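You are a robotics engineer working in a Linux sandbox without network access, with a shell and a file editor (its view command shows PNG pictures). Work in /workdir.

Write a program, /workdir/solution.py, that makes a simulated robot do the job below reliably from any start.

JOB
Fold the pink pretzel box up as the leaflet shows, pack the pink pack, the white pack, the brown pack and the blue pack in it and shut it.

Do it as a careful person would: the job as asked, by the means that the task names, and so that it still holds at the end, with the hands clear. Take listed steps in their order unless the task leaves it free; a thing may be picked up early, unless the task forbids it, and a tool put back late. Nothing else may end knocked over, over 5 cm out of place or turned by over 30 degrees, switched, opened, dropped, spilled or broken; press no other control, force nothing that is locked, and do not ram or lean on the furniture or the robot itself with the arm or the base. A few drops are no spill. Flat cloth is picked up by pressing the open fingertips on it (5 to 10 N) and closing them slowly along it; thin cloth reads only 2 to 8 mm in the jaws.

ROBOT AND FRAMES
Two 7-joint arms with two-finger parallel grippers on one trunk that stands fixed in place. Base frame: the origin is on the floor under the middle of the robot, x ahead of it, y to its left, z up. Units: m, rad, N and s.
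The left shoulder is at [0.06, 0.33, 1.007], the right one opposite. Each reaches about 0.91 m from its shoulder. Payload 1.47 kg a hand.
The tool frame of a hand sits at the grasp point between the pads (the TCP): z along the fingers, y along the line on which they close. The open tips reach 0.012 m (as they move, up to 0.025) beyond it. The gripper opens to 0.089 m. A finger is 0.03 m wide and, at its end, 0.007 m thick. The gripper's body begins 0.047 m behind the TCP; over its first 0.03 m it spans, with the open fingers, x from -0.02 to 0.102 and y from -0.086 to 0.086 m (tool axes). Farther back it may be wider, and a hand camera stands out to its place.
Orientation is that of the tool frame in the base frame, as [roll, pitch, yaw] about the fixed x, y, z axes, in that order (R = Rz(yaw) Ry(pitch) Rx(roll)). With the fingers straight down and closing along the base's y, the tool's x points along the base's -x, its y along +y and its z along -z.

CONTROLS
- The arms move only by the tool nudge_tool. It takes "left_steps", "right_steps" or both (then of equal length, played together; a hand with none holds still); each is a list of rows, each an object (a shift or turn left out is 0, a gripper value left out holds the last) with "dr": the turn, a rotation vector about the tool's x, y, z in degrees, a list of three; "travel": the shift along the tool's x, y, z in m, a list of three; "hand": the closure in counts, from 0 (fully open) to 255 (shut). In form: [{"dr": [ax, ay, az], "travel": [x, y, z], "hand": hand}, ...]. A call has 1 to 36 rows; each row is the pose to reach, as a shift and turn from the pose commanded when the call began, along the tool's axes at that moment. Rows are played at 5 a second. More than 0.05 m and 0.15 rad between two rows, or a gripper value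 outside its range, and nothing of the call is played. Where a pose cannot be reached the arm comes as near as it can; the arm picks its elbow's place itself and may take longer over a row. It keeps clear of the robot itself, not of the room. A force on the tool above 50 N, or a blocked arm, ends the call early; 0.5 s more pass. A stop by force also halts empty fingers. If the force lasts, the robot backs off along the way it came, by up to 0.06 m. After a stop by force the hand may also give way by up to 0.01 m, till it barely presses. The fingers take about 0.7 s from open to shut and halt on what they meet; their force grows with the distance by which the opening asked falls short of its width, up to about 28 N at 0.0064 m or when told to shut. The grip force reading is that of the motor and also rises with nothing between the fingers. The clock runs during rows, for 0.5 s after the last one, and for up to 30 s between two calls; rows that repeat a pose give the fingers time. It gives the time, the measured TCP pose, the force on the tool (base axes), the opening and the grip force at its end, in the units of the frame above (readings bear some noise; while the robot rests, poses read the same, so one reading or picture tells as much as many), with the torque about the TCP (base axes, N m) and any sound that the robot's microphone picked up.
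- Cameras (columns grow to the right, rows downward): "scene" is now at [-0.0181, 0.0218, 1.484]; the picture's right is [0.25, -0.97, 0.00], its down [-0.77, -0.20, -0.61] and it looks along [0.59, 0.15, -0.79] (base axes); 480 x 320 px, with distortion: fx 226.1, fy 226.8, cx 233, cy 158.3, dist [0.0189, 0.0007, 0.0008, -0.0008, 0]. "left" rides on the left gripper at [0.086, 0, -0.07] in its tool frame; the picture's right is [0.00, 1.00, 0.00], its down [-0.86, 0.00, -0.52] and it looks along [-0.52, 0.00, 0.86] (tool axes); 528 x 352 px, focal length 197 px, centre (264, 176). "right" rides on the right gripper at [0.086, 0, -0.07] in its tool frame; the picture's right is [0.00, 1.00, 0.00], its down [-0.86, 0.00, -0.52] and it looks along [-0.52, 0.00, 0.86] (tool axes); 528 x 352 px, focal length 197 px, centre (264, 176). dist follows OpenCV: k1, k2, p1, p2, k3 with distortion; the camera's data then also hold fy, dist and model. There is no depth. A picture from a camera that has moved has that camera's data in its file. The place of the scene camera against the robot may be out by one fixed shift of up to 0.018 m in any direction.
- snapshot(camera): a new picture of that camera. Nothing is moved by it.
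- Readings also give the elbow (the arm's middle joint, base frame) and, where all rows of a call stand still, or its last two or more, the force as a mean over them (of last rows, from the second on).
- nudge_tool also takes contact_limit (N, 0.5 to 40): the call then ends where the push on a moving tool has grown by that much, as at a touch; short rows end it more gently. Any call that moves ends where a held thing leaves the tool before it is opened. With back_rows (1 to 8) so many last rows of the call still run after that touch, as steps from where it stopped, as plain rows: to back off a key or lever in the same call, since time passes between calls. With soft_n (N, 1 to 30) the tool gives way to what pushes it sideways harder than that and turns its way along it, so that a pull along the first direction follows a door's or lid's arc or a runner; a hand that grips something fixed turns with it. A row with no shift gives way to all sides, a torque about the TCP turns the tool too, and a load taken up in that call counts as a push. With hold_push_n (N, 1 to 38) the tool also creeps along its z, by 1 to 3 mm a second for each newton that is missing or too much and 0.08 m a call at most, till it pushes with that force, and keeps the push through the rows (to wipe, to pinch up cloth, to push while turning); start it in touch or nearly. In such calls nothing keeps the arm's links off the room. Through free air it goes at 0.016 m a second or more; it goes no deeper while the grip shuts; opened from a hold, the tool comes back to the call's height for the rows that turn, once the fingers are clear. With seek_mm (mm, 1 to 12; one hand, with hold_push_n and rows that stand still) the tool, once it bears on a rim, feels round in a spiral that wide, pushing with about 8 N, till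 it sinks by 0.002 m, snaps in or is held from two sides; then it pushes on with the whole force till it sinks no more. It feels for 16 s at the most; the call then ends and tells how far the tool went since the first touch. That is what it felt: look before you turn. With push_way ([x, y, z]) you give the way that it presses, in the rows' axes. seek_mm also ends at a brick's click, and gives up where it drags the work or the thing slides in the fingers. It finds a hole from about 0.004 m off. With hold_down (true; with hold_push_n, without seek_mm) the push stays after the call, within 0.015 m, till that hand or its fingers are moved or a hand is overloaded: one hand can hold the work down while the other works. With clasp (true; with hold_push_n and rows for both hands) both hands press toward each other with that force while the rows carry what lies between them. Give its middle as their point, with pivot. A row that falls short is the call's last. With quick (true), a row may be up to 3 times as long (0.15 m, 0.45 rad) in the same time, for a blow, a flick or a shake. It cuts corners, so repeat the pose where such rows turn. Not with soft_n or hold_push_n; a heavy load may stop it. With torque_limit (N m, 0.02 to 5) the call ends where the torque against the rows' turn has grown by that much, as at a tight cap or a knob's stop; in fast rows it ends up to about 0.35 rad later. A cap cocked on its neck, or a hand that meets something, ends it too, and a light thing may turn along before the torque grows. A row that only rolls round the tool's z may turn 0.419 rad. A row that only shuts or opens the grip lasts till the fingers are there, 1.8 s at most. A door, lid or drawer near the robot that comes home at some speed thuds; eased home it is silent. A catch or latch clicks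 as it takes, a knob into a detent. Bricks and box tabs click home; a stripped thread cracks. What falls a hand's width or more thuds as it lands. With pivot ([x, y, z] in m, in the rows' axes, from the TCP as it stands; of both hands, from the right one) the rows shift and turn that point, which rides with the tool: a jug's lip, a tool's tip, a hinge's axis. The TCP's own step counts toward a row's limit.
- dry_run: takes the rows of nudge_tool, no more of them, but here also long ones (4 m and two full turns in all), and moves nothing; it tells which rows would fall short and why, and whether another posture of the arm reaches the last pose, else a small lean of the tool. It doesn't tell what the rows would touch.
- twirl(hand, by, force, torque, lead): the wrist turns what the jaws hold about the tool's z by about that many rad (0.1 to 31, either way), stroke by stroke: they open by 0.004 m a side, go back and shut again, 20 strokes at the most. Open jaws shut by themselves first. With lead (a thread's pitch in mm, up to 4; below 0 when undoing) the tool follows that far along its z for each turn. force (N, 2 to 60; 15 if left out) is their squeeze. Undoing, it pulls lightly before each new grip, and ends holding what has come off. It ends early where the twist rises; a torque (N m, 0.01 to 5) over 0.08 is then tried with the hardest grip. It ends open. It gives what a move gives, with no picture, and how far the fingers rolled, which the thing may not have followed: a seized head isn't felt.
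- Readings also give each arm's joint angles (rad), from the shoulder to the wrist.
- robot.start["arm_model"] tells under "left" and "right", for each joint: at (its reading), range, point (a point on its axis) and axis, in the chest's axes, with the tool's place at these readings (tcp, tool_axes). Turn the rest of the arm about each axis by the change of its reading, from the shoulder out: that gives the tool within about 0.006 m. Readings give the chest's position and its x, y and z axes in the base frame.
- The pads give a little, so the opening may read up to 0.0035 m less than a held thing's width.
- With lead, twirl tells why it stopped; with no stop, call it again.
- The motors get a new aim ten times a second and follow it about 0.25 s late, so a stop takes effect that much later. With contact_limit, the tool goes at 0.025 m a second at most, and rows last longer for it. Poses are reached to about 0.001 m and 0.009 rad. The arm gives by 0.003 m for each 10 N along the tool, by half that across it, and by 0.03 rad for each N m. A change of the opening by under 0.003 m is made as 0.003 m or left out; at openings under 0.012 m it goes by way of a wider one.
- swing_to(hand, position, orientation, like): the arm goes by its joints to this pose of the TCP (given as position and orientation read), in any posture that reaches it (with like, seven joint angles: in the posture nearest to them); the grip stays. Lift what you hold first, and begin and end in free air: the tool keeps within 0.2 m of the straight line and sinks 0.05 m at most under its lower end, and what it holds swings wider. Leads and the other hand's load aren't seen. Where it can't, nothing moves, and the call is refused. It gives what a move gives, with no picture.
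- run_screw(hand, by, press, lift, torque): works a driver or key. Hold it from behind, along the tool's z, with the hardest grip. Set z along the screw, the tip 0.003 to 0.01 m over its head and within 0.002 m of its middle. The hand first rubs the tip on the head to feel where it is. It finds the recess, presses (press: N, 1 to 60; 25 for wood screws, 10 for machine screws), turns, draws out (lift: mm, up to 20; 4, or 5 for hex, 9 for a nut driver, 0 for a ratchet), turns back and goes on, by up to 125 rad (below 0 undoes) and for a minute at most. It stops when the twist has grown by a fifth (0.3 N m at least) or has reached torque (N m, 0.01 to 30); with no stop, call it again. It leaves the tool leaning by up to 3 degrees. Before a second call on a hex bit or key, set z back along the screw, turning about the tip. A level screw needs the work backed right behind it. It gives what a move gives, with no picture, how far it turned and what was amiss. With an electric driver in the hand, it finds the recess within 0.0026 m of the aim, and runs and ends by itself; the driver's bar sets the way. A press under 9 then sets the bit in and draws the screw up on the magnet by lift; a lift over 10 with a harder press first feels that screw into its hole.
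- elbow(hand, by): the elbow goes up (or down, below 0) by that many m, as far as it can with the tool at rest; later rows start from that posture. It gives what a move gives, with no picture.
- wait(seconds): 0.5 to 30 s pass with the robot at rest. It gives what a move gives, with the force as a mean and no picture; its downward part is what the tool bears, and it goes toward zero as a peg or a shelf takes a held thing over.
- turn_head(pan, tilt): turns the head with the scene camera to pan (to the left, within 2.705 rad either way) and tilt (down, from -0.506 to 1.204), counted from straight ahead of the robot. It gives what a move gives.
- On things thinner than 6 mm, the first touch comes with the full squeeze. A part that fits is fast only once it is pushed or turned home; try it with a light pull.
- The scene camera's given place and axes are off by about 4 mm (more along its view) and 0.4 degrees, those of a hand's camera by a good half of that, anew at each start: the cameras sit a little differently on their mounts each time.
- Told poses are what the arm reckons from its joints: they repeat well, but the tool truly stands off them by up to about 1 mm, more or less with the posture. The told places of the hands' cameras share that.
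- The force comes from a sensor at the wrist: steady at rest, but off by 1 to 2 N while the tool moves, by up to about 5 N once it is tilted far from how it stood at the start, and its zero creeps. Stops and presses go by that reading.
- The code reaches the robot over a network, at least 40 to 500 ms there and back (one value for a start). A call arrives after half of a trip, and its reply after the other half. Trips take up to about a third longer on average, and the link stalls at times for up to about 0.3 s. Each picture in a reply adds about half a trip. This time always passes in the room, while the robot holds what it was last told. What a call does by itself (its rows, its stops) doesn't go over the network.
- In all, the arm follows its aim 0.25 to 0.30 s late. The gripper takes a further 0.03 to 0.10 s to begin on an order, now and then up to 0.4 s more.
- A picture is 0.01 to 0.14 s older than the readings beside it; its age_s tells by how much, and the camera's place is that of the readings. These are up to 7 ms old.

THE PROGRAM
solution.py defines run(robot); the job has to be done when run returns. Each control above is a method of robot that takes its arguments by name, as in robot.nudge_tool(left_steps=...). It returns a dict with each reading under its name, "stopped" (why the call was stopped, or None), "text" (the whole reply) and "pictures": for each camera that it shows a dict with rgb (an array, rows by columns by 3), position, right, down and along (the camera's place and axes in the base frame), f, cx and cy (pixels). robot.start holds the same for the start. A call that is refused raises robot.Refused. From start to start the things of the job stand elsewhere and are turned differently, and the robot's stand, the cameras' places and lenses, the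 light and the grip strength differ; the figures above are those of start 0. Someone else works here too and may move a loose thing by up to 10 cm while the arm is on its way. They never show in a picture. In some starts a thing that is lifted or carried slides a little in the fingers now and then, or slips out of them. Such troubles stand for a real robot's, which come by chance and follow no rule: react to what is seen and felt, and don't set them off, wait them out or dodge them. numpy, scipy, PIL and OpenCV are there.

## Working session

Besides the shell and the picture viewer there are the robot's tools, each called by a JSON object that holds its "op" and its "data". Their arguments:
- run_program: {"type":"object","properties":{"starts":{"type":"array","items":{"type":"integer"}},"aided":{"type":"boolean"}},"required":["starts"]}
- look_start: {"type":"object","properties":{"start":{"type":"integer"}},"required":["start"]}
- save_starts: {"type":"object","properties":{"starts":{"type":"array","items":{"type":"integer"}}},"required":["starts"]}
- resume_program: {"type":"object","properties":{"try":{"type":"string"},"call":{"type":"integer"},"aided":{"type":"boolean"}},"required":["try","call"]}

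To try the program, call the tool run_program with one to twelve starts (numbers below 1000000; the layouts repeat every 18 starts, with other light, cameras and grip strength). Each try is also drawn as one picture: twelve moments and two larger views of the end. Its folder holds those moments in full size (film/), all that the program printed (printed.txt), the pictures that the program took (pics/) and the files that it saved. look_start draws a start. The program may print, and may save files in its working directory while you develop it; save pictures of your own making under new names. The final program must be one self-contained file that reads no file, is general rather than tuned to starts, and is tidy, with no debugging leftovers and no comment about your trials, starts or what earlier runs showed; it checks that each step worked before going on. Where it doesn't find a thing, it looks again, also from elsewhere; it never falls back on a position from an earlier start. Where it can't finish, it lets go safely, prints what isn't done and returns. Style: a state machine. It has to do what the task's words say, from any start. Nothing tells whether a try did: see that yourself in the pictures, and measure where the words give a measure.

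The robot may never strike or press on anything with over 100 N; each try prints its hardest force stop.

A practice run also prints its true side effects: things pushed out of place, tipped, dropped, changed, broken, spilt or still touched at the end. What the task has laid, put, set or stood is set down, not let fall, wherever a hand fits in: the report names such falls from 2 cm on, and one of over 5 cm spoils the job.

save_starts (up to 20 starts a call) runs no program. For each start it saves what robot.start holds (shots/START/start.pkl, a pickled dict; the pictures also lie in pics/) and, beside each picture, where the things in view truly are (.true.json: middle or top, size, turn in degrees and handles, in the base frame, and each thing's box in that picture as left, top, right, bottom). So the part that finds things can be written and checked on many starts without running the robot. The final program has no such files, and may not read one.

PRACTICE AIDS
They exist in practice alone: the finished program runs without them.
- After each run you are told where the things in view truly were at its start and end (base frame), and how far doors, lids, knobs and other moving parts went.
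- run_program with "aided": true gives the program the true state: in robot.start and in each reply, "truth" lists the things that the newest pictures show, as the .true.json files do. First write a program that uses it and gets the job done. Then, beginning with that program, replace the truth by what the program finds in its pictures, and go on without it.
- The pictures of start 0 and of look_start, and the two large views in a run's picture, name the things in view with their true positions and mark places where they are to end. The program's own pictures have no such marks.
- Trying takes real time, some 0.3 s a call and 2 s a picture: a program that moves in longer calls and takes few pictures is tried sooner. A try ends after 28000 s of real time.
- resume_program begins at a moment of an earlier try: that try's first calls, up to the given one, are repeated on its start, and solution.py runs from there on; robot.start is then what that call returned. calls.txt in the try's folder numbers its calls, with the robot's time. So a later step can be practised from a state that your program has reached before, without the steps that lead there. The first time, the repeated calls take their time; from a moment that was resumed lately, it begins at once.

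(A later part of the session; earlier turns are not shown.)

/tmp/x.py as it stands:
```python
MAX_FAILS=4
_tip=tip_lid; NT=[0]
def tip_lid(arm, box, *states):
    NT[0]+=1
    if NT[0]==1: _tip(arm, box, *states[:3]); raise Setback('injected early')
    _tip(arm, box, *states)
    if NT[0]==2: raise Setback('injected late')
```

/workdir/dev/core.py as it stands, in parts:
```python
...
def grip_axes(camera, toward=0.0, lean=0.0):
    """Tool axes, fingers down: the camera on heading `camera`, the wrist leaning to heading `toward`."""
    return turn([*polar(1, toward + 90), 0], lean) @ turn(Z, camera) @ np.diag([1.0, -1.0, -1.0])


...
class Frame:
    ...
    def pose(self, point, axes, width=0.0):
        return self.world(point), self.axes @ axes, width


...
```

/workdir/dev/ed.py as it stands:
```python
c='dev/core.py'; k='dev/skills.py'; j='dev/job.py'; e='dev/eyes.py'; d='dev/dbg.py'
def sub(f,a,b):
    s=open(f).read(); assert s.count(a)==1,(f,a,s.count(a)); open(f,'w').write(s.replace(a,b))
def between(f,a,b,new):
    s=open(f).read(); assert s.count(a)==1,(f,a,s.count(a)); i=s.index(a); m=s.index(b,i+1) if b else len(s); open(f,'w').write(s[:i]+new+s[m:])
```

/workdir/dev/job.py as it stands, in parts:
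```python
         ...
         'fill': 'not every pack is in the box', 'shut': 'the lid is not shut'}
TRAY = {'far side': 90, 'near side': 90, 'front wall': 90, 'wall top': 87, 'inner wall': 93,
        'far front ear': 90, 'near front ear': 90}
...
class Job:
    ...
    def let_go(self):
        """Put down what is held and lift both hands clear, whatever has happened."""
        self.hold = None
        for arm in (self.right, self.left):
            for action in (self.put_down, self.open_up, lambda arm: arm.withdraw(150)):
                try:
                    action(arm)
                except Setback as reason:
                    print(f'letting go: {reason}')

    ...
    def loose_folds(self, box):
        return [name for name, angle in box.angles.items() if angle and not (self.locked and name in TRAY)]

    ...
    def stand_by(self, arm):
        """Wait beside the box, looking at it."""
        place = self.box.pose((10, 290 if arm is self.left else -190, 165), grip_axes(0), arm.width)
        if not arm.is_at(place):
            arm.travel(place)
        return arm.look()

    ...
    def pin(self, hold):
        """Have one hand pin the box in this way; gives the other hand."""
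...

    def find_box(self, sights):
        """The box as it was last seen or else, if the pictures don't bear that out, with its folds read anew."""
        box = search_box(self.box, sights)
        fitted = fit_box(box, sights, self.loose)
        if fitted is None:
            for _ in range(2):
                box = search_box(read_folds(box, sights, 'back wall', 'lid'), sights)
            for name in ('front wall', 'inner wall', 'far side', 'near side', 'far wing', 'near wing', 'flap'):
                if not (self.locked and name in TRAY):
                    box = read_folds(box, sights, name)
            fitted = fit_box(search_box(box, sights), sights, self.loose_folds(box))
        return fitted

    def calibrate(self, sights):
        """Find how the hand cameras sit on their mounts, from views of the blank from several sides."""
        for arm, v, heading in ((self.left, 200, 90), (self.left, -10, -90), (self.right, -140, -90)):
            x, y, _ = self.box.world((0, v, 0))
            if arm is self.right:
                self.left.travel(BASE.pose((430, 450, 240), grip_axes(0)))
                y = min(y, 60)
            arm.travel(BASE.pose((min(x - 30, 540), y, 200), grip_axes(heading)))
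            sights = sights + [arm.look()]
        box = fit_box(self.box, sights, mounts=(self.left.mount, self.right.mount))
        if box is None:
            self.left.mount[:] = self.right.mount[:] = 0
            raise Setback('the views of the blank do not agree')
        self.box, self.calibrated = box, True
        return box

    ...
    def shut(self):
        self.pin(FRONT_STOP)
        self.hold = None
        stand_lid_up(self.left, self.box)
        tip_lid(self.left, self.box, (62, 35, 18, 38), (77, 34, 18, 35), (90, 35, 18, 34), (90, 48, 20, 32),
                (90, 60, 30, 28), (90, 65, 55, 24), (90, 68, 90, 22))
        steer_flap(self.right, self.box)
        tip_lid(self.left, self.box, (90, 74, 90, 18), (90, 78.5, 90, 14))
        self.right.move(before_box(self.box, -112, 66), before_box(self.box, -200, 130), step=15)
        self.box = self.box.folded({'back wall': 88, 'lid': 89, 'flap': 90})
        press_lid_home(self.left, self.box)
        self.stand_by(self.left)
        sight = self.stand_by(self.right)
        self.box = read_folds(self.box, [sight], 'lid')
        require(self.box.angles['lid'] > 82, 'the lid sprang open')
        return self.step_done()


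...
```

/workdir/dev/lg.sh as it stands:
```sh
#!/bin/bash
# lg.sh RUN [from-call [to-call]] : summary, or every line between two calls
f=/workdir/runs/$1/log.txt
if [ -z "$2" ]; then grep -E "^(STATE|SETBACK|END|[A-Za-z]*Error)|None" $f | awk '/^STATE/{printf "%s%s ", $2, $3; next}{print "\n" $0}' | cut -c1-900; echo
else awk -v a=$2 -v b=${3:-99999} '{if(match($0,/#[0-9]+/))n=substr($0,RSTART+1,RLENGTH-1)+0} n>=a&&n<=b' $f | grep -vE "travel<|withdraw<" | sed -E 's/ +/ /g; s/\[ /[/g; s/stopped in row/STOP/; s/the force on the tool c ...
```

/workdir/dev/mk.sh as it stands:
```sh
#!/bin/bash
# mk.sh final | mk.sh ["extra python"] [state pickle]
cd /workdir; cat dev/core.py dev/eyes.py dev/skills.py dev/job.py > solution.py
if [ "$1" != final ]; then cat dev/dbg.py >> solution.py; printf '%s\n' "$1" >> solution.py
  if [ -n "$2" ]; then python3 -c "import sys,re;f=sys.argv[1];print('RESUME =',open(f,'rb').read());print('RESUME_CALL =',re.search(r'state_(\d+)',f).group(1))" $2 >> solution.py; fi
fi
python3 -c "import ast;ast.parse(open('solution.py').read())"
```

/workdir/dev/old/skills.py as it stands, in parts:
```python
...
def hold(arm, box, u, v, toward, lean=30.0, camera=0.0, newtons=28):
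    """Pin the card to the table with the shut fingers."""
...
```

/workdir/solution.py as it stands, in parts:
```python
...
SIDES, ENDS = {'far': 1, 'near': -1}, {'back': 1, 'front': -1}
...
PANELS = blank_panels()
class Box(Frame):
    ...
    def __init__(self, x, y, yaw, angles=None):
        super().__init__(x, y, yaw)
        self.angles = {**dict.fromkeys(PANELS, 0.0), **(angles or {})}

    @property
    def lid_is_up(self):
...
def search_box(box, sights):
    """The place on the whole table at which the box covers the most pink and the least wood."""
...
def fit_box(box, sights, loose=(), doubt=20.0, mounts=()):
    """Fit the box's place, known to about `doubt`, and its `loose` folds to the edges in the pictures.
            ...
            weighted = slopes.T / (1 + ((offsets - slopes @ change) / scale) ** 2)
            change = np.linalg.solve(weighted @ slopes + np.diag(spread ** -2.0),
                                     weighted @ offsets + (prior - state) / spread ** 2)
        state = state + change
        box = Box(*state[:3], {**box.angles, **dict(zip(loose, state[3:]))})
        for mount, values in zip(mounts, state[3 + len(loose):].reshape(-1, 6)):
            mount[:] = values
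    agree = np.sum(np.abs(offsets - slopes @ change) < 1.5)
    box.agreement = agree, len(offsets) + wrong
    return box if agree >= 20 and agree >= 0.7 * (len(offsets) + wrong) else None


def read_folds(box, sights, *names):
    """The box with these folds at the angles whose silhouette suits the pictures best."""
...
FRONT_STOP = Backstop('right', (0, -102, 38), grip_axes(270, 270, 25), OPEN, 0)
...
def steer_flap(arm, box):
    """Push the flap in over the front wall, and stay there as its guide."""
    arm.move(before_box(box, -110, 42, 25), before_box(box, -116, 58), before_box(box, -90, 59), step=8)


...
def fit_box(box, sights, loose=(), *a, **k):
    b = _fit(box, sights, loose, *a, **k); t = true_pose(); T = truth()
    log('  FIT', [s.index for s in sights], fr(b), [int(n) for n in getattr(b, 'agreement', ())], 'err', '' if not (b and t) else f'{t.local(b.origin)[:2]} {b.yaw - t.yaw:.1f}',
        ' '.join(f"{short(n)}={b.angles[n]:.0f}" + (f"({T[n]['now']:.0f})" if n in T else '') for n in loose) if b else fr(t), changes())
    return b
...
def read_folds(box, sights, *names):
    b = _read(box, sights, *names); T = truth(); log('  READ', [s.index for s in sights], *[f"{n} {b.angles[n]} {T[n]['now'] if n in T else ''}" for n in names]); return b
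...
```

```bash
cd /workdir && dev/lg.sh 086_start0 365 | grep -vE "survey<|travel|stand_by" | cut -c1-150
```

```text
 #365 t727 l move<tip_lid [-0. 96.8 71. ] F[-0.3 0.3 0.3] w0.0 bw=74 
 #366 t728 l move<tip_lid [-0.1 79.5 71.3] F[-0.7 0.5 0.5] w0.0 bw=87 
SETBACK shut injected early
 #367 t730 r move<open_up [0.1 -103.7 38.1] F[0. -0.6 0.5] w88.9 
 #368 t732 r move<withdraw [0.4 -103. 64. ] F[-0.3 -0.2 0.2] w88.9 
 #369 t733 r move<withdraw [-0.3 -103.9 148.5] F[-0.1 -0.3 0.1] w88.9 li=31 bw=56 
 #370 t735 l move<withdraw [-0.5 79.6 95.8] F[0.2 -0.1 -0.2] w0.0 
 #371 t736 l move<withdraw [0.1 79.3 150.4] F[0. -0.3 -0.4] w0.0 
STATE survey #371 t736
 FIT [3, 4] [550 -26 17.4] [185, 251] err [0.8 -0.1] -0.3 fl=80(78) fbe=95 fw=67(91) nbe=97 nw=91(90) ffe=90
 table 398.0 655.0 {'blue': '[445 -215 0.0]', 'pink': '[476 -425 90.0]', 'white': '[618 -425 90.0]', 'brown': '[488 -565 0.0]'} [-1.9 0.1 -1.6 -0.2 -0
STATE clear #378 t747
STATE align #378 t747
 FIT [5] None [] err [549 -26 17.7] 
SETBACK align the box is not where it was
 #381 t753 r move<withdraw [-108.4 -179.9 309.7] F[-0.5 -0.5 0.2] w0.0 
 #382 t754 r move<withdraw [-108.4 -180. 309.9] F[-0.5 -0.4 0.4] w0.0 
 #383 t756 l move<withdraw [9.8 290. 191. ] F[-0.7 -0.9 -0.4] w0.0 
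 #384 t757 l move<withdraw [9.6 289.9 190.6] F[-0.7 -1. -0.5] w0.0 
STATE survey #384 t757
 FIT [6, 7] [550 -26 17.6] [203, 268] err [0.8 -0.3] -0.1 fl=80(78) fbe=97 fw=64(91) nbe=98 nw=91(90) 
 table 398.0 655.0 {'blue': '[443 -212 0.0]', 'pink': '[476 -425 90.0]', 'white': '[618 -425 90.0]', 'brown': '[488 -565 0.0]'} [-1.9 0.1 -1.6 -0.2 -0
STATE clear #389 t761
STATE align #389 t761
 FIT [8] None [] err [549 -26 17.7] 
SETBACK align the box is not where it was
 #392 t767 r move<withdraw [-108.8 -179.6 310.1] F[-0.4 -0.4 0.3] w0.0 
 #393 t768 r move<withdraw [-108.8 -179.6 310.6] F[-0.4 -0.1 0.5] w0.0 
 #394 t770 l move<withdraw [10.6 290.3 190.8] F[-0.8 -0.8 -0.2] w0.0 
 #395 t772 l move<withdraw [10.6 290.3 190.4] F[-0.7 -0.9 -0.3] w0.0 
STATE survey #395 t772
 FIT [9, 10] [550 -26 17.5] [188, 257] err [0.8 0. ] -0.1 fl=80(78) fbe=99 fw=64(91) nbe=98 nw=91(90) 
 table 398.0 655.0 {'blue': '[443 -212 0.0]', 'pink': '[476 -425 90.0]', 'white': '[618 -425 90.0]', 'brown': '[488 -565 0.0]'} [-1.9 0.1 -1.6 -0.2 -0
STATE clear #400 t776
STATE align #400 t776
 FIT [11] None [] err [549 -26 17.7] 
SETBACK align the box is not where it was
 #403 t782 r move<withdraw [-108.7 -179.6 310.4] F[-0.6 -0.2 0.3] w0.0 
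 #404 t783 r move<withdraw [-108.6 -179.7 310.4] F[-0.4 -0.3 0.4] w0.0 
 #405 t785 l move<withdraw [9.9 289.9 190.3] F[-0.8 -0.9 -0.5] w0.0 
 #406 t786 l move<withdraw [9.8 289.8 190.2] F[-0.8 -0.9 -0.6] w0.0 
STATE survey #406 t786
 FIT [12, 13] [550 -26 17.7] [196, 266] err [0.7 -0.1] -0.0 fl=80(78) fbe=101 fw=63(91) nbe=98 nw=91(90) 
 table 398.0 655.0 {'blue': '[443 -212 0.0]', 'pink': '[476 -425 90.0]', 'white': '[618 -425 90.0]', 'brown': '[488 -565 0.0]'} [-1.9 0.1 -1.6 -0.2 -0
STATE clear #411 t790
STATE align #411 t790
 FIT [14] None [] err [549 -26 17.7] 
SETBACK align the box is not where it was
END 793.3 ['shut']
```

```bash
cd /workdir && python3 - <<'EOF'
exec(open('dev/ed.py').read())
between(j,"    def find_box","    def calibrate",'''    def find_box(self, sights):
        """The box as it was last seen or with the folds of the step in hand read anew, whichever fits better."""
        guesses = [search_box(self.box, sights)]
        for _ in range(2 if self.calibrated else 0):
            box = guesses[-1]
            for names in FOLDS.get(self.todo[0], ()):
                box = read_folds(box, sights, *names)
            guesses.append(search_box(box, sights))
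        fits = [fit_box(box, sights, self.loose_folds(box)) for box in guesses]
        return max(filter(None, fits), key=lambda fit: fit.agreement, default=None)

''')
sub(j,"TRAY = {","""FOLDS = {'fold_sides': [[f'{side} side'] for side in SIDES],                  # what each step may leave half done
         'fold_ears': [[f'{side} {end} ear'] for side in SIDES for end in ENDS],
         'raise_front': [['front wall', 'wall top']], 'lock_front': [['front wall', 'wall top'], ['inner wall']],
         'raise_back': [['back wall', 'lid'], ['flap']], 'fold_wings': [['lid'], ['far wing'], ['near wing'], ['flap']],
         'shut': [['back wall', 'lid'], ['flap']]}
TRAY = {""")
sub(j,'''        self.hold = None
        for arm in (self.right, self.left):
''','''        holder, self.hold = self.hold and self.hold.hand, None
        for arm in (self.left, self.right) if holder == 'right' else (self.right, self.left):
''')
sub(j,'''        self.pin(FRONT_STOP)
        self.hold = None
''','''        self.pin(FRONT_STOP)
''')
sub(j,"        steer_flap(self.right, self.box)\n","        self.hold = None\n        steer_flap(self.right, self.box)\n")
sub(e,'''    box.agreement = agree, len(offsets) + wrong
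    return box if agree >= 20 and agree >= 0.7 * (len(offsets) + wrong) else None''','''    box.agreement = agree / (len(offsets) + wrong + 8)
    return box if box.agreement >= 0.66 and agree >= 20 else None''')
sub(e,"""        self.angles = {**dict.fromkeys(PANELS, 0.0), **(angles or {})}
""","""        self.angles = {**dict.fromkeys(PANELS, 0.0), **(angles or {})}
        self.agreement = 0.0     # the share of its outline that the pictures it was fitted to bear out
""")
sub(d,"[int(n) for n in getattr(b, 'agreement', ())]","'%.2f' % getattr(b, 'agreement', 0)")
EOF
grep -n "self.pin(\|self.hold" dev/job.py | head -40
dev/mk.sh "$(cat /tmp/x.py)" runs/082_start0/state_350_shut.pkl; sed -i 's/j.todo, j.to_stow, j.box, j.calibrated = s\[.todo.\], s\[.to_stow.\]/j.todo, j.to_stow, j.box, j.calibrated = s["todo"], []/' solution.py
```

```text
30:        self.hold, self.load, self.calibrated = None, None, False
54:        holder, self.hold = self.hold and self.hold.hand, None
116:        if self.hold:
117:            arm, self.hold = getattr(self, self.hold.hand), None
124:        if self.hold is not hold:
131:            self.hold, self.box = hold, self.box.folded(hold.folds)
326:        self.pin(FLOOR_FRONT)
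338:                arm = self.pin(hold)
352:        if self.hold is not BACK_EARS:
353:            arm = self.pin(FLOOR_BACK)
359:            self.pin(BACK_EARS)
362:        self.pin(FLOOR_BACK)
377:        self.hold = None
395:        self.pin(FLOOR_MIDDLE)
401:        self.pin(LID_FLAT)
434:        self.pin(FRONT_STOP)
438:        self.hold = None
```

{"op": "resume_program", "data": {"try": "082_start0", "call": 350, "aided": true}}

```text
start 0: the program ran to its end; ended at 911 s after 123 calls; force stops 0; side effects: none; picture: runs/087_start0/film.png
truly, at the start (base frame, m): pink pretzel box middle [0.529, 0.304, 0.741], turned -11.0 degrees; pink pack middle [0.572, 0.051, 0.75], turned -117.0 degrees; pink pretzel box inside top [0.529, 0.305, 0.742], turned -11.0 degrees; white pack middle [0.582, -0.062, 0.75], turned 173.0 degrees; brown pack middle [0.721, 0.142, 0.75], turned 111.0 degrees; blue pack middle [0.457, -0.044, 0.75], turned -59.0 degrees; pink pretzel box left side middle [0.42, 0.324, 0.741], turned to -0.0 degrees (shut 90.0, open 0.0); pink pretzel box left front ear middle [0.4, 0.212, 0.741], turned to -0.0 degrees (shut 90.0, open 0.0); pink pretzel box left back ear middle [0.442, 0.436, 0.741], turned to 0.0 degrees (shut 90.0, open 0.0); pink pretzel box front wall middle [0.508, 0.191, 0.741], turned to -0.0 degrees (shut 90.0, open 0.0); pink pretzel box back wall middle [0.55, 0.416, 0.741], turned to -0.0 degrees (shut 90.0, open 0.0); pink pretzel box wall top middle [0.503, 0.163, 0.741], turned to -0.0 degrees (shut 90.0, open 0.0); pink pretzel box inner wall middle [0.498, 0.134, 0.741], turned to -0.0 degrees (shut 90.0, open 0.0); pink pretzel box right side middle [0.638, 0.284, 0.741],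 turned to -0.0 degrees (shut 90.0, open 0.0); pink pretzel box left lid wing middle [0.471, 0.547, 0.741], turned to 0.0 degrees (shut 90.0, open 0.0); pink pretzel box right front ear middle [0.617, 0.172, 0.741], turned to -0.0 degrees (shut 90.0, open 0.0)
truly, at the end (base frame, m): pink pack middle [0.476, -0.425, 0.75], turned -180.0 degrees; white pack middle [0.62, -0.425, 0.75], turned -180.0 degrees; brown pack middle [0.488, -0.565, 0.75], turned 90.0 degrees; blue pack middle [0.444, -0.215, 0.75], turned -89.0 degrees; pink pretzel box wall top middle [0.558, -0.064, 0.795], turned to 84.6 degrees (shut 90.0, open 0.0); pink pretzel box front wall middle [0.559, -0.066, 0.768], turned to 89.5 degrees (shut 90.0, open 0.0); pink pretzel box inner wall middle [0.557, -0.061, 0.769], turned to 94.6 degrees (shut 90.0, open 0.0); pink pretzel box lid flap middle [0.556, -0.058, 0.771], turned to 87.5 degrees (shut 90.0, open 0.0); white tray middle [0.61, -0.24, 0.75], turned -90.0 degrees; pink pretzel box lid middle [0.53, 0.022, 0.794], turned to 92.5 degrees (shut 90.0, open 0.0); pink pretzel box right lid wing middle [0.606, 0.044, 0.773], turned to 91.0 degrees (shut 90.0, open 0.0); pink pretzel box right side middle [0.611, 0.043, 0.768], turned to 89.4 degrees (shut 90.0, open 0.0); pink pretzel box left lid wing middle [0.455, -0.007, 0.773], turned to 90.4 degrees (shut 90.0, open 0.0); pink pretzel box left side middle [0.452, -0.01, 0.768], turned to 90.1 degrees (shut 90.0, open 0.0); pink pretzel box back wall middle [0.503, 0.1, 0.768], turned to 87.9 degrees (shut 90.0, open 0.0); pink pretzel box right back ear middle [0.557, 0.115, 0.768], turned to 90.0 degrees (shut 90.0, open 0.0)
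truly, parts that move: pink pretzel box left side turns from 90 (shut) to 0 (open) degrees: -0 at the start, -0 to 90.1 on the way, 90.1 at the end; pink pretzel box left front ear turns from 90 (shut) to 0 (open) degrees: -0 at the start, -0 to 89.6 on the way, 89.6 at the end; pink pretzel box left back ear turns from 90 (shut) to 0 (open) degrees: 0 at the start, 0 to 91.8 on the way, 91.7 at the end; pink pretzel box front wall turns from 90 (shut) to 0 (open) degrees: -0 at the start, -0 to 89.9 on the way, 89.5 at the end; pink pretzel box back wall turns from 90 (shut) to 0 (open) degrees: -0 at the start, -0 to 90.5 on the way, 87.9 at the end; pink pretzel box wall top turns from 90 (shut) to 0 (open) degrees: -0 at the start, -0 to 86 on the way, 84.6 at the end; pink pretzel box inner wall turns from 90 (shut) to 0 (open) degrees: -0 at the start, -0 to 94.6 on the way, 94.6 at the end; pink pretzel box right side turns from 90 (shut) to 0 (open) degrees: -0 at the start, -0 to 89.4 on the way, 89.4 at the end
survey: injected early
shut: injected late
align: the box is not where it was
align: the box is not where it was
Done.
```

```bash
cd /workdir && dev/lg.sh 087_start0 365 | grep -vE "survey<|travel|stand_by|table" | cut -c1-130
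```

```text
 #365 t727 l move<tip_lid [0. 96.5 71.4] F[-0.8 0.6 0.3] w0.0 bw=75 
 #366 t728 l move<tip_lid [0.1 79.5 71.3] F[-0.1 0.6 0.1] w0.0 li=43 bw=86 
SETBACK shut injected early
 #367 t730 l move<withdraw [0.3 80. 96.6] F[-0.2 -0.3 -0.3] w0.0 li=40 bw=77 
 #368 t732 l move<withdraw [-0.1 79.8 149.8] F[0.3 0. -0.1] w0.0 
 #369 t733 r move<open_up [-0.1 -102.8 38.1] F[0.3 0.2 -0.5] w88.9 
 #370 t735 r move<withdraw [-0.1 -102.7 63.3] F[0.2 0.3 -0.4] w88.9 bw=67 
 #371 t736 r move<withdraw [-1. -102.3 149.8] F[0.1 -0.1 -0.9] w88.9 bw=65 
STATE survey #371 t736
 READ [3, 4] back wall 12.0 16.4 lid 18.0 9.3
 READ [3, 4] flap 80.0 78.6
 READ [3, 4] back wall 12.0 16.4 lid 18.0 9.3
 READ [3, 4] flap 80.0 78.6
 FIT [3, 4] [536 13 18.5] 0.75 err [0.8 -0.5] 0.1 fl=80(79) fbe=93(93) fw=77(91) nbe=97 nw=91(90) bw=16
 FIT [3, 4] [535 13 18.5] 0.96 err [0.7 -0.6] 0.2 bw=15(16) li=11(9) fl=79(79) fbe=93(93) fw=92(91) nbe=97 nw=91(90) 
 FIT [3, 4] [535 13 18.5] 0.96 err [0.7 -0.6] 0.2 bw=15(16) li=11(9) fl=79(79) fbe=93(93) fw=92(91) nbe=97 nw=91(90) 
STATE clear #378 t747
STATE align #378 t747
 FIT [5] [535 13 18.5] 0.93 err [0.6 0.2] 0.5 bw=17(16) li=8(9) fl=80(79) fbe=93(93) fw=92(91) nbe=97(92) nw=91(90) 
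 #381 t755 r grip_front_wall<align [-0.1 -85.7 110.7] F[0.3 0.2 0. ] w0.0 
 #383 t760 r move<lower [0.1 -84.7 25.4] F[-0.4 -0.1 0.3] w33.8 
 #384 t762 r move<grip_front_wall [0.2 -84.7 25.6] F[-0.4 0.1 0.1] w6.5 
 #385 t764 r move<slide_by_front_wall [-0.1 -78. 25.9] F[-0.4 -0.1 1.4] w6.5 
 #386 t766 r move<release_front_wall [-0.5 -77.9 25.2] F[-0.2 0.1 -0.1] w29.6 
 #387 t768 r move<release_front_wall [0.2 -78.1 110.4] F[0. 0. -0.4] w29.6 
 FIT [6] [533 21 18.0] 0.91 err [0.4 0.4] -0.0 bw=17 li=9(9) fl=80(79) fbe=93 fw=92(91) nbe=99 nw=90(90) 
STATE shut #388 t768
 FIT [7] [533 21 18.1] 0.90 err [0.5 0.5] 0.1 bw=17 li=9(9) fl=81(79) fbe=93 fw=92(91) nbe=99 nw=91(90) 
 #390 t772 r pin<shut [0.2 -102.7 110.2] F[-0.3 0.2 -0.2] w29.6 
 FIT [8] [533 21 18.0] 0.90 err [0.5 0.6] 0.0 bw=18 li=8(9) fl=81(79) fbe=93 fw=92(91) nbe=100 nw=92(90) 
 #393 t775 r move<apply [-0.1 -108.6 67.7] F[-0.1 0.3 -0.1] w88.9 
 #394 t777 r move<lower [0.5 -102.1 38.1] F[-0. -0.4 -0.3] w88.9 
 FIT [9] [532 21 18.2] 0.90 err [0.5 0.2] 0.0 bw=18 li=8(9) fl=82(79) fbe=93 fw=92(91) nbe=101 nw=91(90) 
 #396 t780 l stand_lid_up<shut [-72.1 338.4 110.4] F[0.1 -0.3 0.1] w0.0 
 #398 t784 l move<lower [-71.5 331.8 -14.2] F[-0.3 0.5 0.4] w0.0 
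 #399 t785 l move<stand_lid_up [-71.8 310.2 -14.1] F[-0.7 0.3 0.9] w0.0 
 #400 t792 l move<stand_lid_up [-30.4 141.9 162.5] F[-0.3 0.5 0.5] w0.0 li=31 
 #401 t795 l move<stand_lid_up [0.2 132. 56.1] F[-0.9 0.4 0.8] w0.0 bw=50 
 #402 t796 l move<tip_lid [-0.1 114.9 66.3] F[0.4 -0. 0.1] w0.0 bw=62 
 #403 t798 l move<tip_lid [0.4 96.9 70.7] F[0.3 0.1 0.6] w0.0 bw=76 
 #404 t799 l move<tip_lid [0.6 79.8 70.7] F[0.3 0.2 0.1] w0.0 li=35 bw=88 
 #405 t800 l move<tip_lid [-0.5 74.3 68.9] F[0.2 0.7 0.8] w0.0 li=44 
 #406 t802 l move<tip_lid [0.5 62.5 70.2] F[0.2 0.8 0.6] w0.0 li=58 
 #407 t803 l move<tip_lid [0.4 37.7 78.3] F[-0. -0.1 0.2] w0.0 li=65 
 #408 t805 l move<tip_lid [0.7 4.9 88.7] F[0.1 -0.3 0.1] w0.0 li=68 
SETBACK shut injected late
 #409 t808 l move<withdraw [0.8 5.7 113.7] F[-0.2 0.2 -0.4] w0.0 li=56 
 #410 t809 l move<withdraw [1.5 6.1 149.5] F[-0.1 -0.2 -0.6] w0.0 li=52 
 #411 t810 r move<open_up [-0.1 -102.7 38.3] F[-0.2 -0.3 0. ] w88.9 
 #412 t812 r move<withdraw [-0.2 -102.4 63.4] F[-0.3 0.1 0.2] w88.9 
 #413 t813 r move<withdraw [-0.2 -102.8 149.3] F[0. -0.2 -0.1] w88.9 bw=82 
STATE survey #413 t813
 READ [10, 11] back wall 42.0 35.6 lid 12.0 21.2
 READ [10, 11] flap 80.0 78.5
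 READ [10, 11] back wall 42.0 35.6 lid 12.0 21.2
 READ [10, 11] flap 80.0 78.5
 FIT [10, 11] [533 21 18.3] 0.96 err [0.9 -0.5] 0.3 bw=37(36) li=19(21) fl=78(78) fbe=93(92) fw=92(91) nbe=102 nw=91(90) 
 FIT [10, 11] [533 21 18.2] 0.96 err [0.9 -0.5] 0.2 bw=38(36) li=18(21) fl=77(78) fbe=93(92) fw=92(91) nbe=102 nw=91(90) 
 FIT [10, 11] [533 21 18.2] 0.96 err [0.9 -0.5] 0.2 bw=38(36) li=18(21) fl=77(78) fbe=93(92) fw=92(91) nbe=102 nw=91(90) 
STATE clear #420 t823
STATE align #420 t823
 FIT [12] None 0.00 err [532 21 18.0] 
SETBACK align the box is not where it was
 #423 t831 r move<withdraw [-109.6 -228.3 310.3] F[0.1 -0.1 0. ] w0.0 
 #424 t832 r move<withdraw [-109.7 -228.5 310.9] F[-0.3 -0.3 -0.1] w0.0 
 #425 t834 l move<withdraw [9.6 290.5 191.1] F[0.1 -0.8 -0.5] w0.0 
 #426 t835 l move<withdraw [9.5 290.5 190.9] F[-0.1 -1. -0.6] w0.0 
STATE survey #426 t835
 READ [13, 14] back wall 42.0 35.6 lid 12.0 21.2
 READ [13, 14] flap 76.0 78.5
 READ [13, 14] back wall 42.0 35.6 lid 12.0 21.2
 READ [13, 14] flap 76.0 78.5
 FIT [13, 14] [533 21 18.3] 0.96 err [0.8 -0.5] 0.2 bw=38(36) li=18(21) fl=77(78) fbe=95(92) fw=92(91) nbe=102 nw=90(90) 
 FIT [13, 14] [533 21 18.2] 0.96 err [0.8 -0.5] 0.2 bw=38(36) li=18(21) fl=77(78) fbe=95(92) fw=92(91) nbe=102 nw=90(90) 
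 FIT [13, 14] [533 21 18.2] 0.96 err [0.8 -0.5] 0.2 bw=38(36) li=18(21) fl=77(78) fbe=95(92) fw=92(91) nbe=102 nw=90(90) 
STATE clear #431 t839
STATE align #431 t839
 FIT [15] None 0.00 err [532 21 18.0] 
SETBACK align the box is not where it was
 #434 t847 r move<withdraw [-109.5 -228.1 310.1] F[-0.5 -0.5 0. ] w0.0 
 #435 t848 r move<withdraw [-109.5 -228.1 310.4] F[-0.4 -0.2 -0.1] w0.0 
 #436 t850 l move<withdraw [9.3 290.7 191.5] F[-0.2 -0.3 -0.3] w0.0 
 #437 t851 l move<withdraw [9.2 290.7 191.2] F[-0.2 -0.3 -0.4] w0.0 
STATE survey #437 t851
 READ [16, 17] back wall 42.0 35.6 lid 12.0 21.2
 READ [16, 17] flap 76.0 78.5
 READ [16, 17] back wall 42.0 35.6 lid 12.0 21.2
 READ [16, 17] flap 76.0 78.5
 FIT [16, 17] [533 21 18.1] 0.96 err [0.6 -0.7] 0.1 bw=37(36) li=19(21) fl=76(78) fbe=95(92) fw=92(91) nbe=103 nw=89(90) 
 FIT [16, 17] [533 21 18.1] 0.97 err [0.7 -0.6] 0.1 bw=38(36) li=18(21) fl=76(78) fbe=95(92) fw=93(91) nbe=103 nw=89(90) 
 FIT [16, 17] [533 21 18.1] 0.97 err [0.7 -0.6] 0.1 bw=38(36) li=18(21) fl=76(78) fbe=95(92) fw=93(91) nbe=103 nw=89(90) 
STATE clear #442 t856
STATE align #442 t856
 FIT [18] [534 17 18.5] 0.69 err [0.6 -4.2] 0.4 bw=36(36) li=23(21) fl=93(78) fbe=95(92) fw=93(91) nbe=103(92) nw=89(90) 
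STATE shut #444 t861
 FIT [19] [532 18 18.1] 0.71 err [-0.5 -3.1] 0.1 bw=35(36) li=24(21) fl=95(78) fbe=95(92) fw=93(91) nbe=103(92) nw=89(90) 
 #446 t865 r pin<shut [0.5 -101.5 109.8] F[-0.2 0.3 0. ] w0.0 
 FIT [20] [533 18 18.2] 0.67 err [-0.2 -2.6] 0.0 bw=35 li=24(21) fl=97(78) fbe=95 fw=93(91) nbe=103 nw=89(90) 
 #449 t868 r move<apply [-0.1 -108.7 68.7] F[0.1 0.2 0.2] w88.9 
 #450 t870 r move<lower [-0.3 -101.9 38.4] F[0.3 -0.2 -0.4] w88.9 
 FIT [21] [532 20 17.9] 0.68 err [-0.4 -1.2] -0.2 bw=35 li=25(21) fl=99(78) fbe=95 fw=93(91) nbe=103 nw=89(90) 
 #452 t873 l stand_lid_up<shut [0. 280.5 110.3] F[0.8 0.3 -0.4] w0.0 
 #454 t878 l move<stand_lid_up [-0.3 131.4 55.9] F[1.1 -0.1 -0.1] w0.0 li=30 bw=53 
 #455 t880 l move<tip_lid [0.6 114.8 66.7] F[-0.4 0. 0. ] w0.0 bw=62 
 #456 t881 l move<tip_lid [-0.1 96.3 71.6] F[-0.5 0.5 0. ] w0.0 li=35 bw=75 
 #457 t882 l move<tip_lid [-0.1 79.5 71.5] F[0.4 0.1 -0.4] w0.0 li=40 bw=86 
 #458 t884 l move<tip_lid [0.1 73.6 69.6] F[-0.7 0.3 0.7] w0.0 bw=90 li=45 
 #459 t886 l move<tip_lid [0.1 62.2 70.5] F[-0.3 0.5 0.7] w0.0 li=57 
 #460 t887 l move<tip_lid [0.6 38.6 78.8] F[-0.9 0.1 0.2] w0.0 li=64 
 #461 t889 l move<tip_lid [-0.6 4.3 88.1] F[-0.6 -0.2 0.2] w0.0 li=68 
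 #462 t892 r move<steer_flap [0.1 -89.5 59.3] F[-0. -1. -1.8] w88.9 fl=102 
 #463 t893 l move<tip_lid [0.1 1.3 79.8] F[-0.9 -0.5 0.5] w0.0 fl=106 li=74 
 #464 t894 l move<tip_lid [0.3 0.2 73.9] F[-1.6 0.1 1.3] w0.0 li=78 
 #465 t897 r move<shut [0.2 -200.1 129.9] F[0.4 -0.4 -0.3] w88.9 fl=97 
 #466 t899 l move<press_lid_home [0.6 -2.1 60.2] F[-1. -0.5 -0.2] w0.0 li=87 fl=93 
 #467 t902 l move<press [0.4 -2.6 52.1] F[-2.3 1.4 8.1] w0.0 li=92 fl=89 
 #468 t904 l move<withdraw [0.8 -2. 77.6] F[0.1 0.3 0.1] w0.0 
 #469 t906 l move<withdraw [0.4 -1.9 110.7] F[-0.3 -0. 0.2] w0.0 
 READ [23] lid 92.0 92.5
END 910.4 []
```

```bash
cd /workdir && python3 - <<'EOF'
exec(open('dev/ed.py').read())
sub(j,"""        place = self.box.pose((10, 290 if arm is self.left else -190, 165), grip_axes(0), arm.width)
""","""        v, z = (-190, 165) if arm is self.right else (290, 280 if self.box.lid_is_up else 165)
        place = self.box.pose((10, v, z), grip_axes(0), arm.width)
""")
EOF
dev/mk.sh "MAX_FAILS=6"
```

```text
(no output)
```

{"op": "run_program", "data": {"starts": [8,9,12,13], "aided": true}}

```text
start 8: the program ran to its end; ended at 768 s after 469 calls; force stops 0; side effects: none; picture: runs/088_start8/film.png
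truly, at the start (base frame, m): pink pretzel box middle [0.536, 0.234, 0.741], turned 0.0 degrees; pink pack middle [0.474, -0.059, 0.75], turned -180.0 degrees; pink pretzel box inside top [0.536, 0.235, 0.742], turned 0.0 degrees; white pack middle [0.383, -0.072, 0.75], turned 120.0 degrees; brown pack middle [0.671, -0.03, 0.75], turned 159.0 degrees; blue pack middle [0.574, -0.084, 0.75], turned 92.0 degrees; white tray middle [0.51, -0.29, 0.75], turned -90.0 degrees; pink pretzel box left side middle [0.426, 0.235, 0.741], turned to -0.0 degrees (shut 90.0, open 0.0); pink pretzel box left back ear middle [0.427, 0.348, 0.741], turned to 0.0 degrees (shut 90.0, open 0.0); pink pretzel box left front ear middle [0.425, 0.121, 0.741], turned to -0.0 degrees (shut 90.0, open 0.0); pink pretzel box inner wall middle [0.535, 0.062, 0.741], turned to -0.0 degrees (shut 90.0, open 0.0); pink pretzel box back wall middle [0.537, 0.348, 0.741], turned to -0.0 degrees (shut 90.0, open 0.0); pink pretzel box front wall middle [0.536, 0.12, 0.741], turned to -0.0 degrees (shut 90.0, open 0.0); pink pretzel box wall top middle [0.536, 0.091, 0.741], turned to -0.0 degrees (shut 90.0, open 0.0); pink pretzel box left lid wing middle [0.436, 0.463, 0.741], turned to 0.0 degrees (shut 90.0, open 0.0); pink pretzel box lid middle [0.538, 0.459, 0.741], turned to 0.0 degrees (shut 90.0, open 0.0)
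truly, at the end (base frame, m): pink pretzel box middle [0.431, -0.02, 0.741], turned 18.0 degrees; pink pretzel box wall top middle [0.457, -0.102, 0.795], turned to 85.6 degrees (shut 90.0, open 0.0); pink pretzel box front wall middle [0.457, -0.104, 0.768], turned to 89.5 degrees (shut 90.0, open 0.0); pink pretzel box lid flap middle [0.455, -0.096, 0.774], turned to 88.1 degrees (shut 90.0, open 0.0); pink pretzel box inner wall middle [0.456, -0.099, 0.769], turned to 93.6 degrees (shut 90.0, open 0.0); pink pretzel box right front ear middle [0.509, -0.085, 0.768], turned to 89.6 degrees (shut 90.0, open 0.0); white tray middle [0.51, -0.29, 0.75], turned -90.0 degrees; pink pretzel box lid middle [0.429, -0.015, 0.796], turned to 91.7 degrees (shut 90.0, open 0.0); pink pretzel box right lid wing middle [0.507, 0.005, 0.774], turned to 89.2 degrees (shut 90.0, open 0.0); pink pretzel box right side middle [0.511, 0.005, 0.768], turned to 89.4 degrees (shut 90.0, open 0.0); pink pretzel box left lid wing middle [0.354, -0.043, 0.774], turned to 89.3 degrees (shut 90.0, open 0.0); pink pretzel box left side middle [0.351, -0.046, 0.768], turned to 89.8 degrees (shut 90.0, open 0.0); pink pretzel box back wall middle [0.405, 0.064, 0.768], turned to 87.8 degrees (shut 90.0, open 0.0)
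truly, parts that move: pink pretzel box left side turns from 90 (shut) to 0 (open) degrees: -0 at the start, -0 to 144.9 on the way, 89.8 at the end; pink pretzel box left back ear turns from 90 (shut) to 0 (open) degrees: 0 at the start, -12.2 to 172 on the way, 90.3 at the end; pink pretzel box left front ear turns from 90 (shut) to 0 (open) degrees: -0 at the start, -12.2 to 164.4 on the way, 89.6 at the end; pink pretzel box inner wall turns from 90 (shut) to 0 (open) degrees: -0 at the start, -0 to 108.2 on the way, 93.6 at the end; pink pretzel box back wall turns from 90 (shut) to 0 (open) degrees: -0 at the start, -3.1 to 90.5 on the way, 87.8 at the end; pink pretzel box front wall turns from 90 (shut) to 0 (open) degrees: -0 at the start, -0 to 95.9 on the way, 89.5 at the end; pink pretzel box wall top turns from 90 (shut) to 0 (open) degrees: -0 at the start, -0.1 to 88.4 on the way, 85.6 at the end; pink pretzel box left lid wing turns from 90 (shut) to 0 (open) degrees: 0 at the start, -0.2 to 172 on the way, 89.3 at the end
Done.

start 9: the program ran to its end; ended at 793 s after 472 calls; force stops 0; side effects: none; picture: runs/088_start9/film.png
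truly, at the start (base frame, m): pink pretzel box middle [0.651, 0.226, 0.741], turned 18.0 degrees; pink pack middle [0.546, -0.03, 0.75], turned -21.0 degrees; pink pretzel box inside top [0.651, 0.228, 0.742], turned 18.0 degrees; white pack middle [0.514, -0.149, 0.75], turned 132.0 degrees; brown pack middle [0.701, -0.031, 0.75], turned -80.0 degrees; blue pack middle [0.763, -0.177, 0.75], turned -65.0 degrees; pink pretzel box left back ear middle [0.511, 0.299, 0.741], turned to 0.0 degrees (shut 90.0, open 0.0); pink pretzel box left side middle [0.546, 0.192, 0.741], turned to -0.0 degrees (shut 90.0, open 0.0); pink pretzel box left lid wing middle [0.483, 0.411, 0.741], turned to 0.0 degrees (shut 90.0, open 0.0); pink pretzel box back wall middle [0.615, 0.335, 0.741], turned to -0.0 degrees (shut 90.0, open 0.0); pink pretzel box left front ear middle [0.583, 0.083, 0.741], turned to -0.0 degrees (shut 90.0, open 0.0); pink pretzel box lid middle [0.58, 0.44, 0.741], turned to 0.0 degrees (shut 90.0, open 0.0); pink pretzel box front wall middle [0.687, 0.118, 0.741], turned to -0.0 degrees (shut 90.0, open 0.0); pink pretzel box wall top middle [0.696, 0.09, 0.741], turned to -0.0 degrees (shut 90.0, open 0.0); pink pretzel box right back ear middle [0.72, 0.369, 0.741], turned to 0.0 degrees (shut 90.0, open 0.0); white tray middle [0.61, -0.34, 0.75], turned -90.0 degrees
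truly, at the end (base frame, m): pink pretzel box middle [0.531, 0.018, 0.741], turned 18.0 degrees; pink pretzel box wall top middle [0.557, -0.063, 0.795], turned to 85.8 degrees (shut 90.0, open 0.0); pink pretzel box front wall middle [0.558, -0.065, 0.768], turned to 89.5 degrees (shut 90.0, open 0.0); pink pretzel box lid flap middle [0.555, -0.057, 0.774], turned to 88.3 degrees (shut 90.0, open 0.0); pink pretzel box inner wall middle [0.556, -0.06, 0.769], turned to 93.4 degrees (shut 90.0, open 0.0); pink pretzel box lid middle [0.529, 0.024, 0.796], turned to 91.5 degrees (shut 90.0, open 0.0); pink pretzel box right lid wing middle [0.606, 0.045, 0.775], turned to 90.7 degrees (shut 90.0, open 0.0); white tray middle [0.61, -0.34, 0.75], turned -90.0 degrees; pink pretzel box right side middle [0.61, 0.044, 0.768], turned to 90.2 degrees (shut 90.0, open 0.0); pink pretzel box left lid wing middle [0.454, -0.005, 0.775], turned to 89.3 degrees (shut 90.0, open 0.0); pink pretzel box left side middle [0.451, -0.008, 0.768], turned to 89.4 degrees (shut 90.0, open 0.0); pink pretzel box back wall middle [0.503, 0.102, 0.768], turned to 87.7 degrees (shut 90.0, open 0.0)
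truly, parts that move: pink pretzel box left back ear turns from 90 (shut) to 0 (open) degrees: 0 at the start, -10.3 to 172 on the way, 90.7 at the end; pink pretzel box left side turns from 90 (shut) to 0 (open) degrees: -0 at the start, -0 to 143.9 on the way, 89.4 at the end; pink pretzel box left lid wing turns from 90 (shut) to 0 (open) degrees: 0 at the start, 0 to 172 on the way, 89.3 at the end; pink pretzel box back wall turns from 90 (shut) to 0 (open) degrees: -0 at the start, -2.5 to 90.5 on the way, 87.7 at the end; pink pretzel box left front ear turns from 90 (shut) to 0 (open) degrees: -0 at the start, -10.3 to 162.9 on the way, 89.6 at the end; pink pretzel box lid turns from 90 (shut) to 0 (open) degrees: 0 at the start, -0.4 to 91.6 on the way, 91.5 at the end; pink pretzel box front wall turns from 90 (shut) to 0 (open) degrees: -0 at the start, -0.3 to 96.3 on the way, 89.5 at the end; pink pretzel box wall top turns from 90 (shut) to 0 (open) degrees: -0 at the start, -0.1 to 88.4 on the way, 85.8 at the end
Done.

start 12: the program ran to its end; ended at 868 s after 511 calls; force stops 0; side effects: none; picture: runs/088_start12/film.png
truly, at the start (base frame, m): pink pretzel box middle [0.588, 0.145, 0.741], turned 22.0 degrees; pink pack middle [0.589, -0.124, 0.75], turned 17.0 degrees; pink pretzel box inside top [0.587, 0.146, 0.742], turned 22.0 degrees; white pack middle [0.472, -0.207, 0.75], turned -129.0 degrees; brown pack middle [0.688, -0.203, 0.75], turned -78.0 degrees; blue pack middle [0.496, -0.088, 0.75], turned 84.0 degrees; pink pretzel box left back ear middle [0.443, 0.21, 0.741], turned to 0.0 degrees (shut 90.0, open 0.0); pink pretzel box left side middle [0.485, 0.104, 0.741], turned to -0.0 degrees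 (shut 90.0, open 0.0); pink pretzel box back wall middle [0.545, 0.251, 0.741], turned to -0.0 degrees (shut 90.0, open 0.0); pink pretzel box left lid wing middle [0.408, 0.32, 0.741], turned to 0.0 degrees (shut 90.0, open 0.0); pink pretzel box lid middle [0.504, 0.354, 0.741], turned to 0.0 degrees (shut 90.0, open 0.0); pink pretzel box left front ear middle [0.528, -0.002, 0.741], turned to -0.0 degrees (shut 90.0, open 0.0); white tray middle [0.61, -0.39, 0.75], turned -90.0 degrees; pink pretzel box right back ear middle [0.648, 0.292, 0.741], turned to 0.0 degrees (shut 90.0, open 0.0); pink pretzel box front wall middle [0.63, 0.039, 0.741], turned to -0.0 degrees (shut 90.0, open 0.0); pink pretzel box right side middle [0.69, 0.186, 0.741], turned to -0.0 degrees (shut 90.0, open 0.0)
truly, at the end (base frame, m): pink pretzel box middle [0.531, 0.019, 0.741], turned 18.0 degrees; pink pretzel box wall top middle [0.558, -0.062, 0.795], turned to 85.7 degrees (shut 90.0, open 0.0); pink pretzel box front wall middle [0.559, -0.064, 0.768], turned to 89.5 degrees (shut 90.0, open 0.0); pink pretzel box lid flap middle [0.556, -0.056, 0.774], turned to 88.2 degrees (shut 90.0, open 0.0); pink pretzel box inner wall middle [0.557, -0.059, 0.769], turned to 93.5 degrees (shut 90.0, open 0.0); pink pretzel box lid middle [0.529, 0.024, 0.796], turned to 91.6 degrees (shut 90.0, open 0.0); pink pretzel box right lid wing middle [0.607, 0.045, 0.774], turned to 90.4 degrees (shut 90.0, open 0.0); pink pretzel box right side middle [0.61, 0.045, 0.768], turned to 90.4 degrees (shut 90.0, open 0.0); pink pretzel box left lid wing middle [0.454, -0.005, 0.774], turned to 88.6 degrees (shut 90.0, open 0.0); pink pretzel box left side middle [0.452, -0.008, 0.768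], turned to 89.4 degrees (shut 90.0, open 0.0); white tray middle [0.61, -0.39, 0.75], turned -90.0 degrees; pink pretzel box back wall middle [0.504, 0.102, 0.768], turned to 87.8 degrees (shut 90.0, open 0.0)
truly, parts that move: pink pretzel box left back ear turns from 90 (shut) to 0 (open) degrees: 0 at the start, -9.4 to 172 on the way, 90.6 at the end; pink pretzel box left side turns from 90 (shut) to 0 (open) degrees: -0 at the start, -0 to 143.3 on the way, 89.4 at the end; pink pretzel box back wall turns from 90 (shut) to 0 (open) degrees: -0 at the start, -1.3 to 90.5 on the way, 87.8 at the end; pink pretzel box left lid wing turns from 90 (shut) to 0 (open) degrees: 0 at the start, 0 to 171.5 on the way, 88.6 at the end; pink pretzel box lid turns from 90 (shut) to 0 (open) degrees: 0 at the start, 0 to 91.6 on the way, 91.6 at the end; pink pretzel box left front ear turns from 90 (shut) to 0 (open) degrees: -0 at the start, -9.5 to 164.3 on the way, 89.6 at the end; pink pretzel box right back ear turns from 90 (shut) to 0 (open) degrees: 0 at the start, -10.1 to 172 on the way, 90.8 at the end; pink pretzel box front wall turns from 90 (shut) to 0 (open) degrees: -0 at the start, -0 to 96.5 on the way, 89.5 at the end
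fold_ears: a front ear would not stay in
Done.

start 13: the program ran to its end; ended at 888 s after 505 calls; force stops 0; side effects: none; picture: runs/088_start13/film.png
truly, at the start (base frame, m): pink pretzel box middle [0.55, 0.248, 0.741], turned 10.0 degrees; pink pack middle [0.359, -0.121, 0.75], turned -101.0 degrees; pink pretzel box inside top [0.55, 0.249, 0.742], turned 10.0 degrees; white pack middle [0.414, -0.005, 0.75], turned -90.0 degrees; brown pack middle [0.61, -0.023, 0.75], turned -111.0 degrees; blue pack middle [0.712, -0.066, 0.75], turned -79.0 degrees; pink pretzel box left side middle [0.441, 0.229, 0.741], turned to -0.0 degrees (shut 90.0, open 0.0); pink pretzel box left front ear middle [0.46, 0.117, 0.741], turned to -0.0 degrees (shut 90.0, open 0.0); pink pretzel box left back ear middle [0.422, 0.341, 0.741], turned to 0.0 degrees (shut 90.0, open 0.0); pink pretzel box front wall middle [0.569, 0.135, 0.741], turned to -0.0 degrees (shut 90.0, open 0.0); pink pretzel box wall top middle [0.574, 0.106, 0.741], turned to -0.0 degrees (shut 90.0, open 0.0); pink pretzel box inner wall middle [0.579, 0.078, 0.741], turned to -0.0 degrees (shut 90.0, open 0.0); pink pretzel box back wall middle [0.531, 0.361, 0.741], turned to -0.0 degrees (shut 90.0, open 0.0); pink pretzel box right side middle [0.659, 0.267, 0.741], turned to -0.0 degrees (shut 90.0, open 0.0); pink pretzel box right front ear middle [0.678, 0.154, 0.741], turned to -0.0 degrees (shut 90.0, open 0.0); white tray middle [0.51, -0.29, 0.75], turned -90.0 degrees
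truly, at the end (base frame, m): pink pretzel box middle [0.432, -0.019, 0.741], turned 18.0 degrees; pink pretzel box wall top middle [0.458, -0.099, 0.795], turned to 85.5 degrees (shut 90.0, open 0.0); pink pretzel box lid flap middle [0.456, -0.093, 0.775], turned to 88.5 degrees (shut 90.0, open 0.0); pink pretzel box front wall middle [0.459, -0.102, 0.768], turned to 89.5 degrees (shut 90.0, open 0.0); pink pretzel box inner wall middle [0.457, -0.097, 0.769], turned to 93.7 degrees (shut 90.0, open 0.0); pink pretzel box right front ear middle [0.51, -0.082, 0.768], turned to 89.6 degrees (shut 90.0, open 0.0); white tray middle [0.51, -0.29, 0.75], turned -90.0 degrees; pink pretzel box lid middle [0.43, -0.013, 0.796], turned to 91.3 degrees (shut 90.0, open 0.0); pink pretzel box right lid wing middle [0.507, 0.008, 0.775], turned to 90.2 degrees (shut 90.0, open 0.0); pink pretzel box right side middle [0.511, 0.007, 0.768], turned to 89.4 degrees (shut 90.0, open 0.0); pink pretzel box left lid wing middle [0.355, -0.042, 0.775], turned to 89.5 degrees (shut 90.0, open 0.0); pink pretzel box left side middle [0.352, -0.044, 0.768], turned to 89.4 degrees (shut 90.0, open 0.0); pink pretzel box back wall middle [0.404, 0.065, 0.768], turned to 87.7 degrees (shut 90.0, open 0.0)
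truly, parts that move: pink pretzel box left side turns from 90 (shut) to 0 (open) degrees: -0 at the start, -0 to 144.5 on the way, 89.4 at the end; pink pretzel box left front ear turns from 90 (shut) to 0 (open) degrees: -0 at the start, -11.7 to 166.2 on the way, 89.6 at the end; pink pretzel box left back ear turns from 90 (shut) to 0 (open) degrees: 0 at the start, -11.7 to 172 on the way, 90.6 at the end; pink pretzel box front wall turns from 90 (shut) to 0 (open) degrees: -0 at the start, -0 to 96 on the way, 89.5 at the end; pink pretzel box wall top turns from 90 (shut) to 0 (open) degrees: -0 at the start, -0.1 to 88.3 on the way, 85.5 at the end; pink pretzel box inner wall turns from 90 (shut) to 0 (open) degrees: -0 at the start, -0 to 110.1 on the way, 93.7 at the end; pink pretzel box back wall turns from 90 (shut) to 0 (open) degrees: -0 at the start, -3 to 90.5 on the way, 87.7 at the end; pink pretzel box right side turns from 90 (shut) to 0 (open) degrees: -0 at the start, -0 to 141.6 on the way, 89.4 at the end
fill: the pink pack could not be gripped where it lay
Done.
```

```bash
cd /workdir; for r in runs/088_*; do echo "== $r"; dev/lg.sh $(basename $r); done
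```

```text
== runs/088_start12
survey#0 clear#13 clear#25 clear#38 align#38 fold_sides#101 fold_ears#141 
SETBACK fold_ears a front ear would not stay in
survey#206 clear#212 align#212 fold_ears#214 raise_front#214 lock_front#234 align#286 raise_back#298 fold_wings#342 fill#392 fill#415 fill#438 fill#461 shut#478 
END 868.2 []

== runs/088_start13
survey#0 clear#13 clear#25 clear#38 clear#51 clear#64 clear#77 align#77 fold_sides#110 fold_ears#140 raise_front#183 lock_front#191 align#243 raise_back#255 fold_wings#299 fill#359 
SETBACK fill the pink pack could not be gripped where it lay
survey#377 clear#384 align#384 fill#386 fill#409 fill#432 fill#455 shut#472 
END 887.8 []

== runs/088_start8
survey#0 clear#14 clear#26 clear#39 clear#52 clear#65 clear#78 align#78 fold_sides#111 fold_ears#141 raise_front#184 lock_front#192 align#244 raise_back#256 fold_wings#300 fill#350 fill#373 fill#396 fill#419 shut#436 
END 768.3 []

== runs/088_start9
survey#0 clear#13 clear#25 clear#31 clear#43 clear#56 clear#69 clear#82 align#82 fold_sides#115 fold_ears#144 raise_front#187 lock_front#195 align#247 raise_back#259 fold_wings#303 fill#353 fill#376 fill#399 fill#422 shut#439 
END 792.7 []
```

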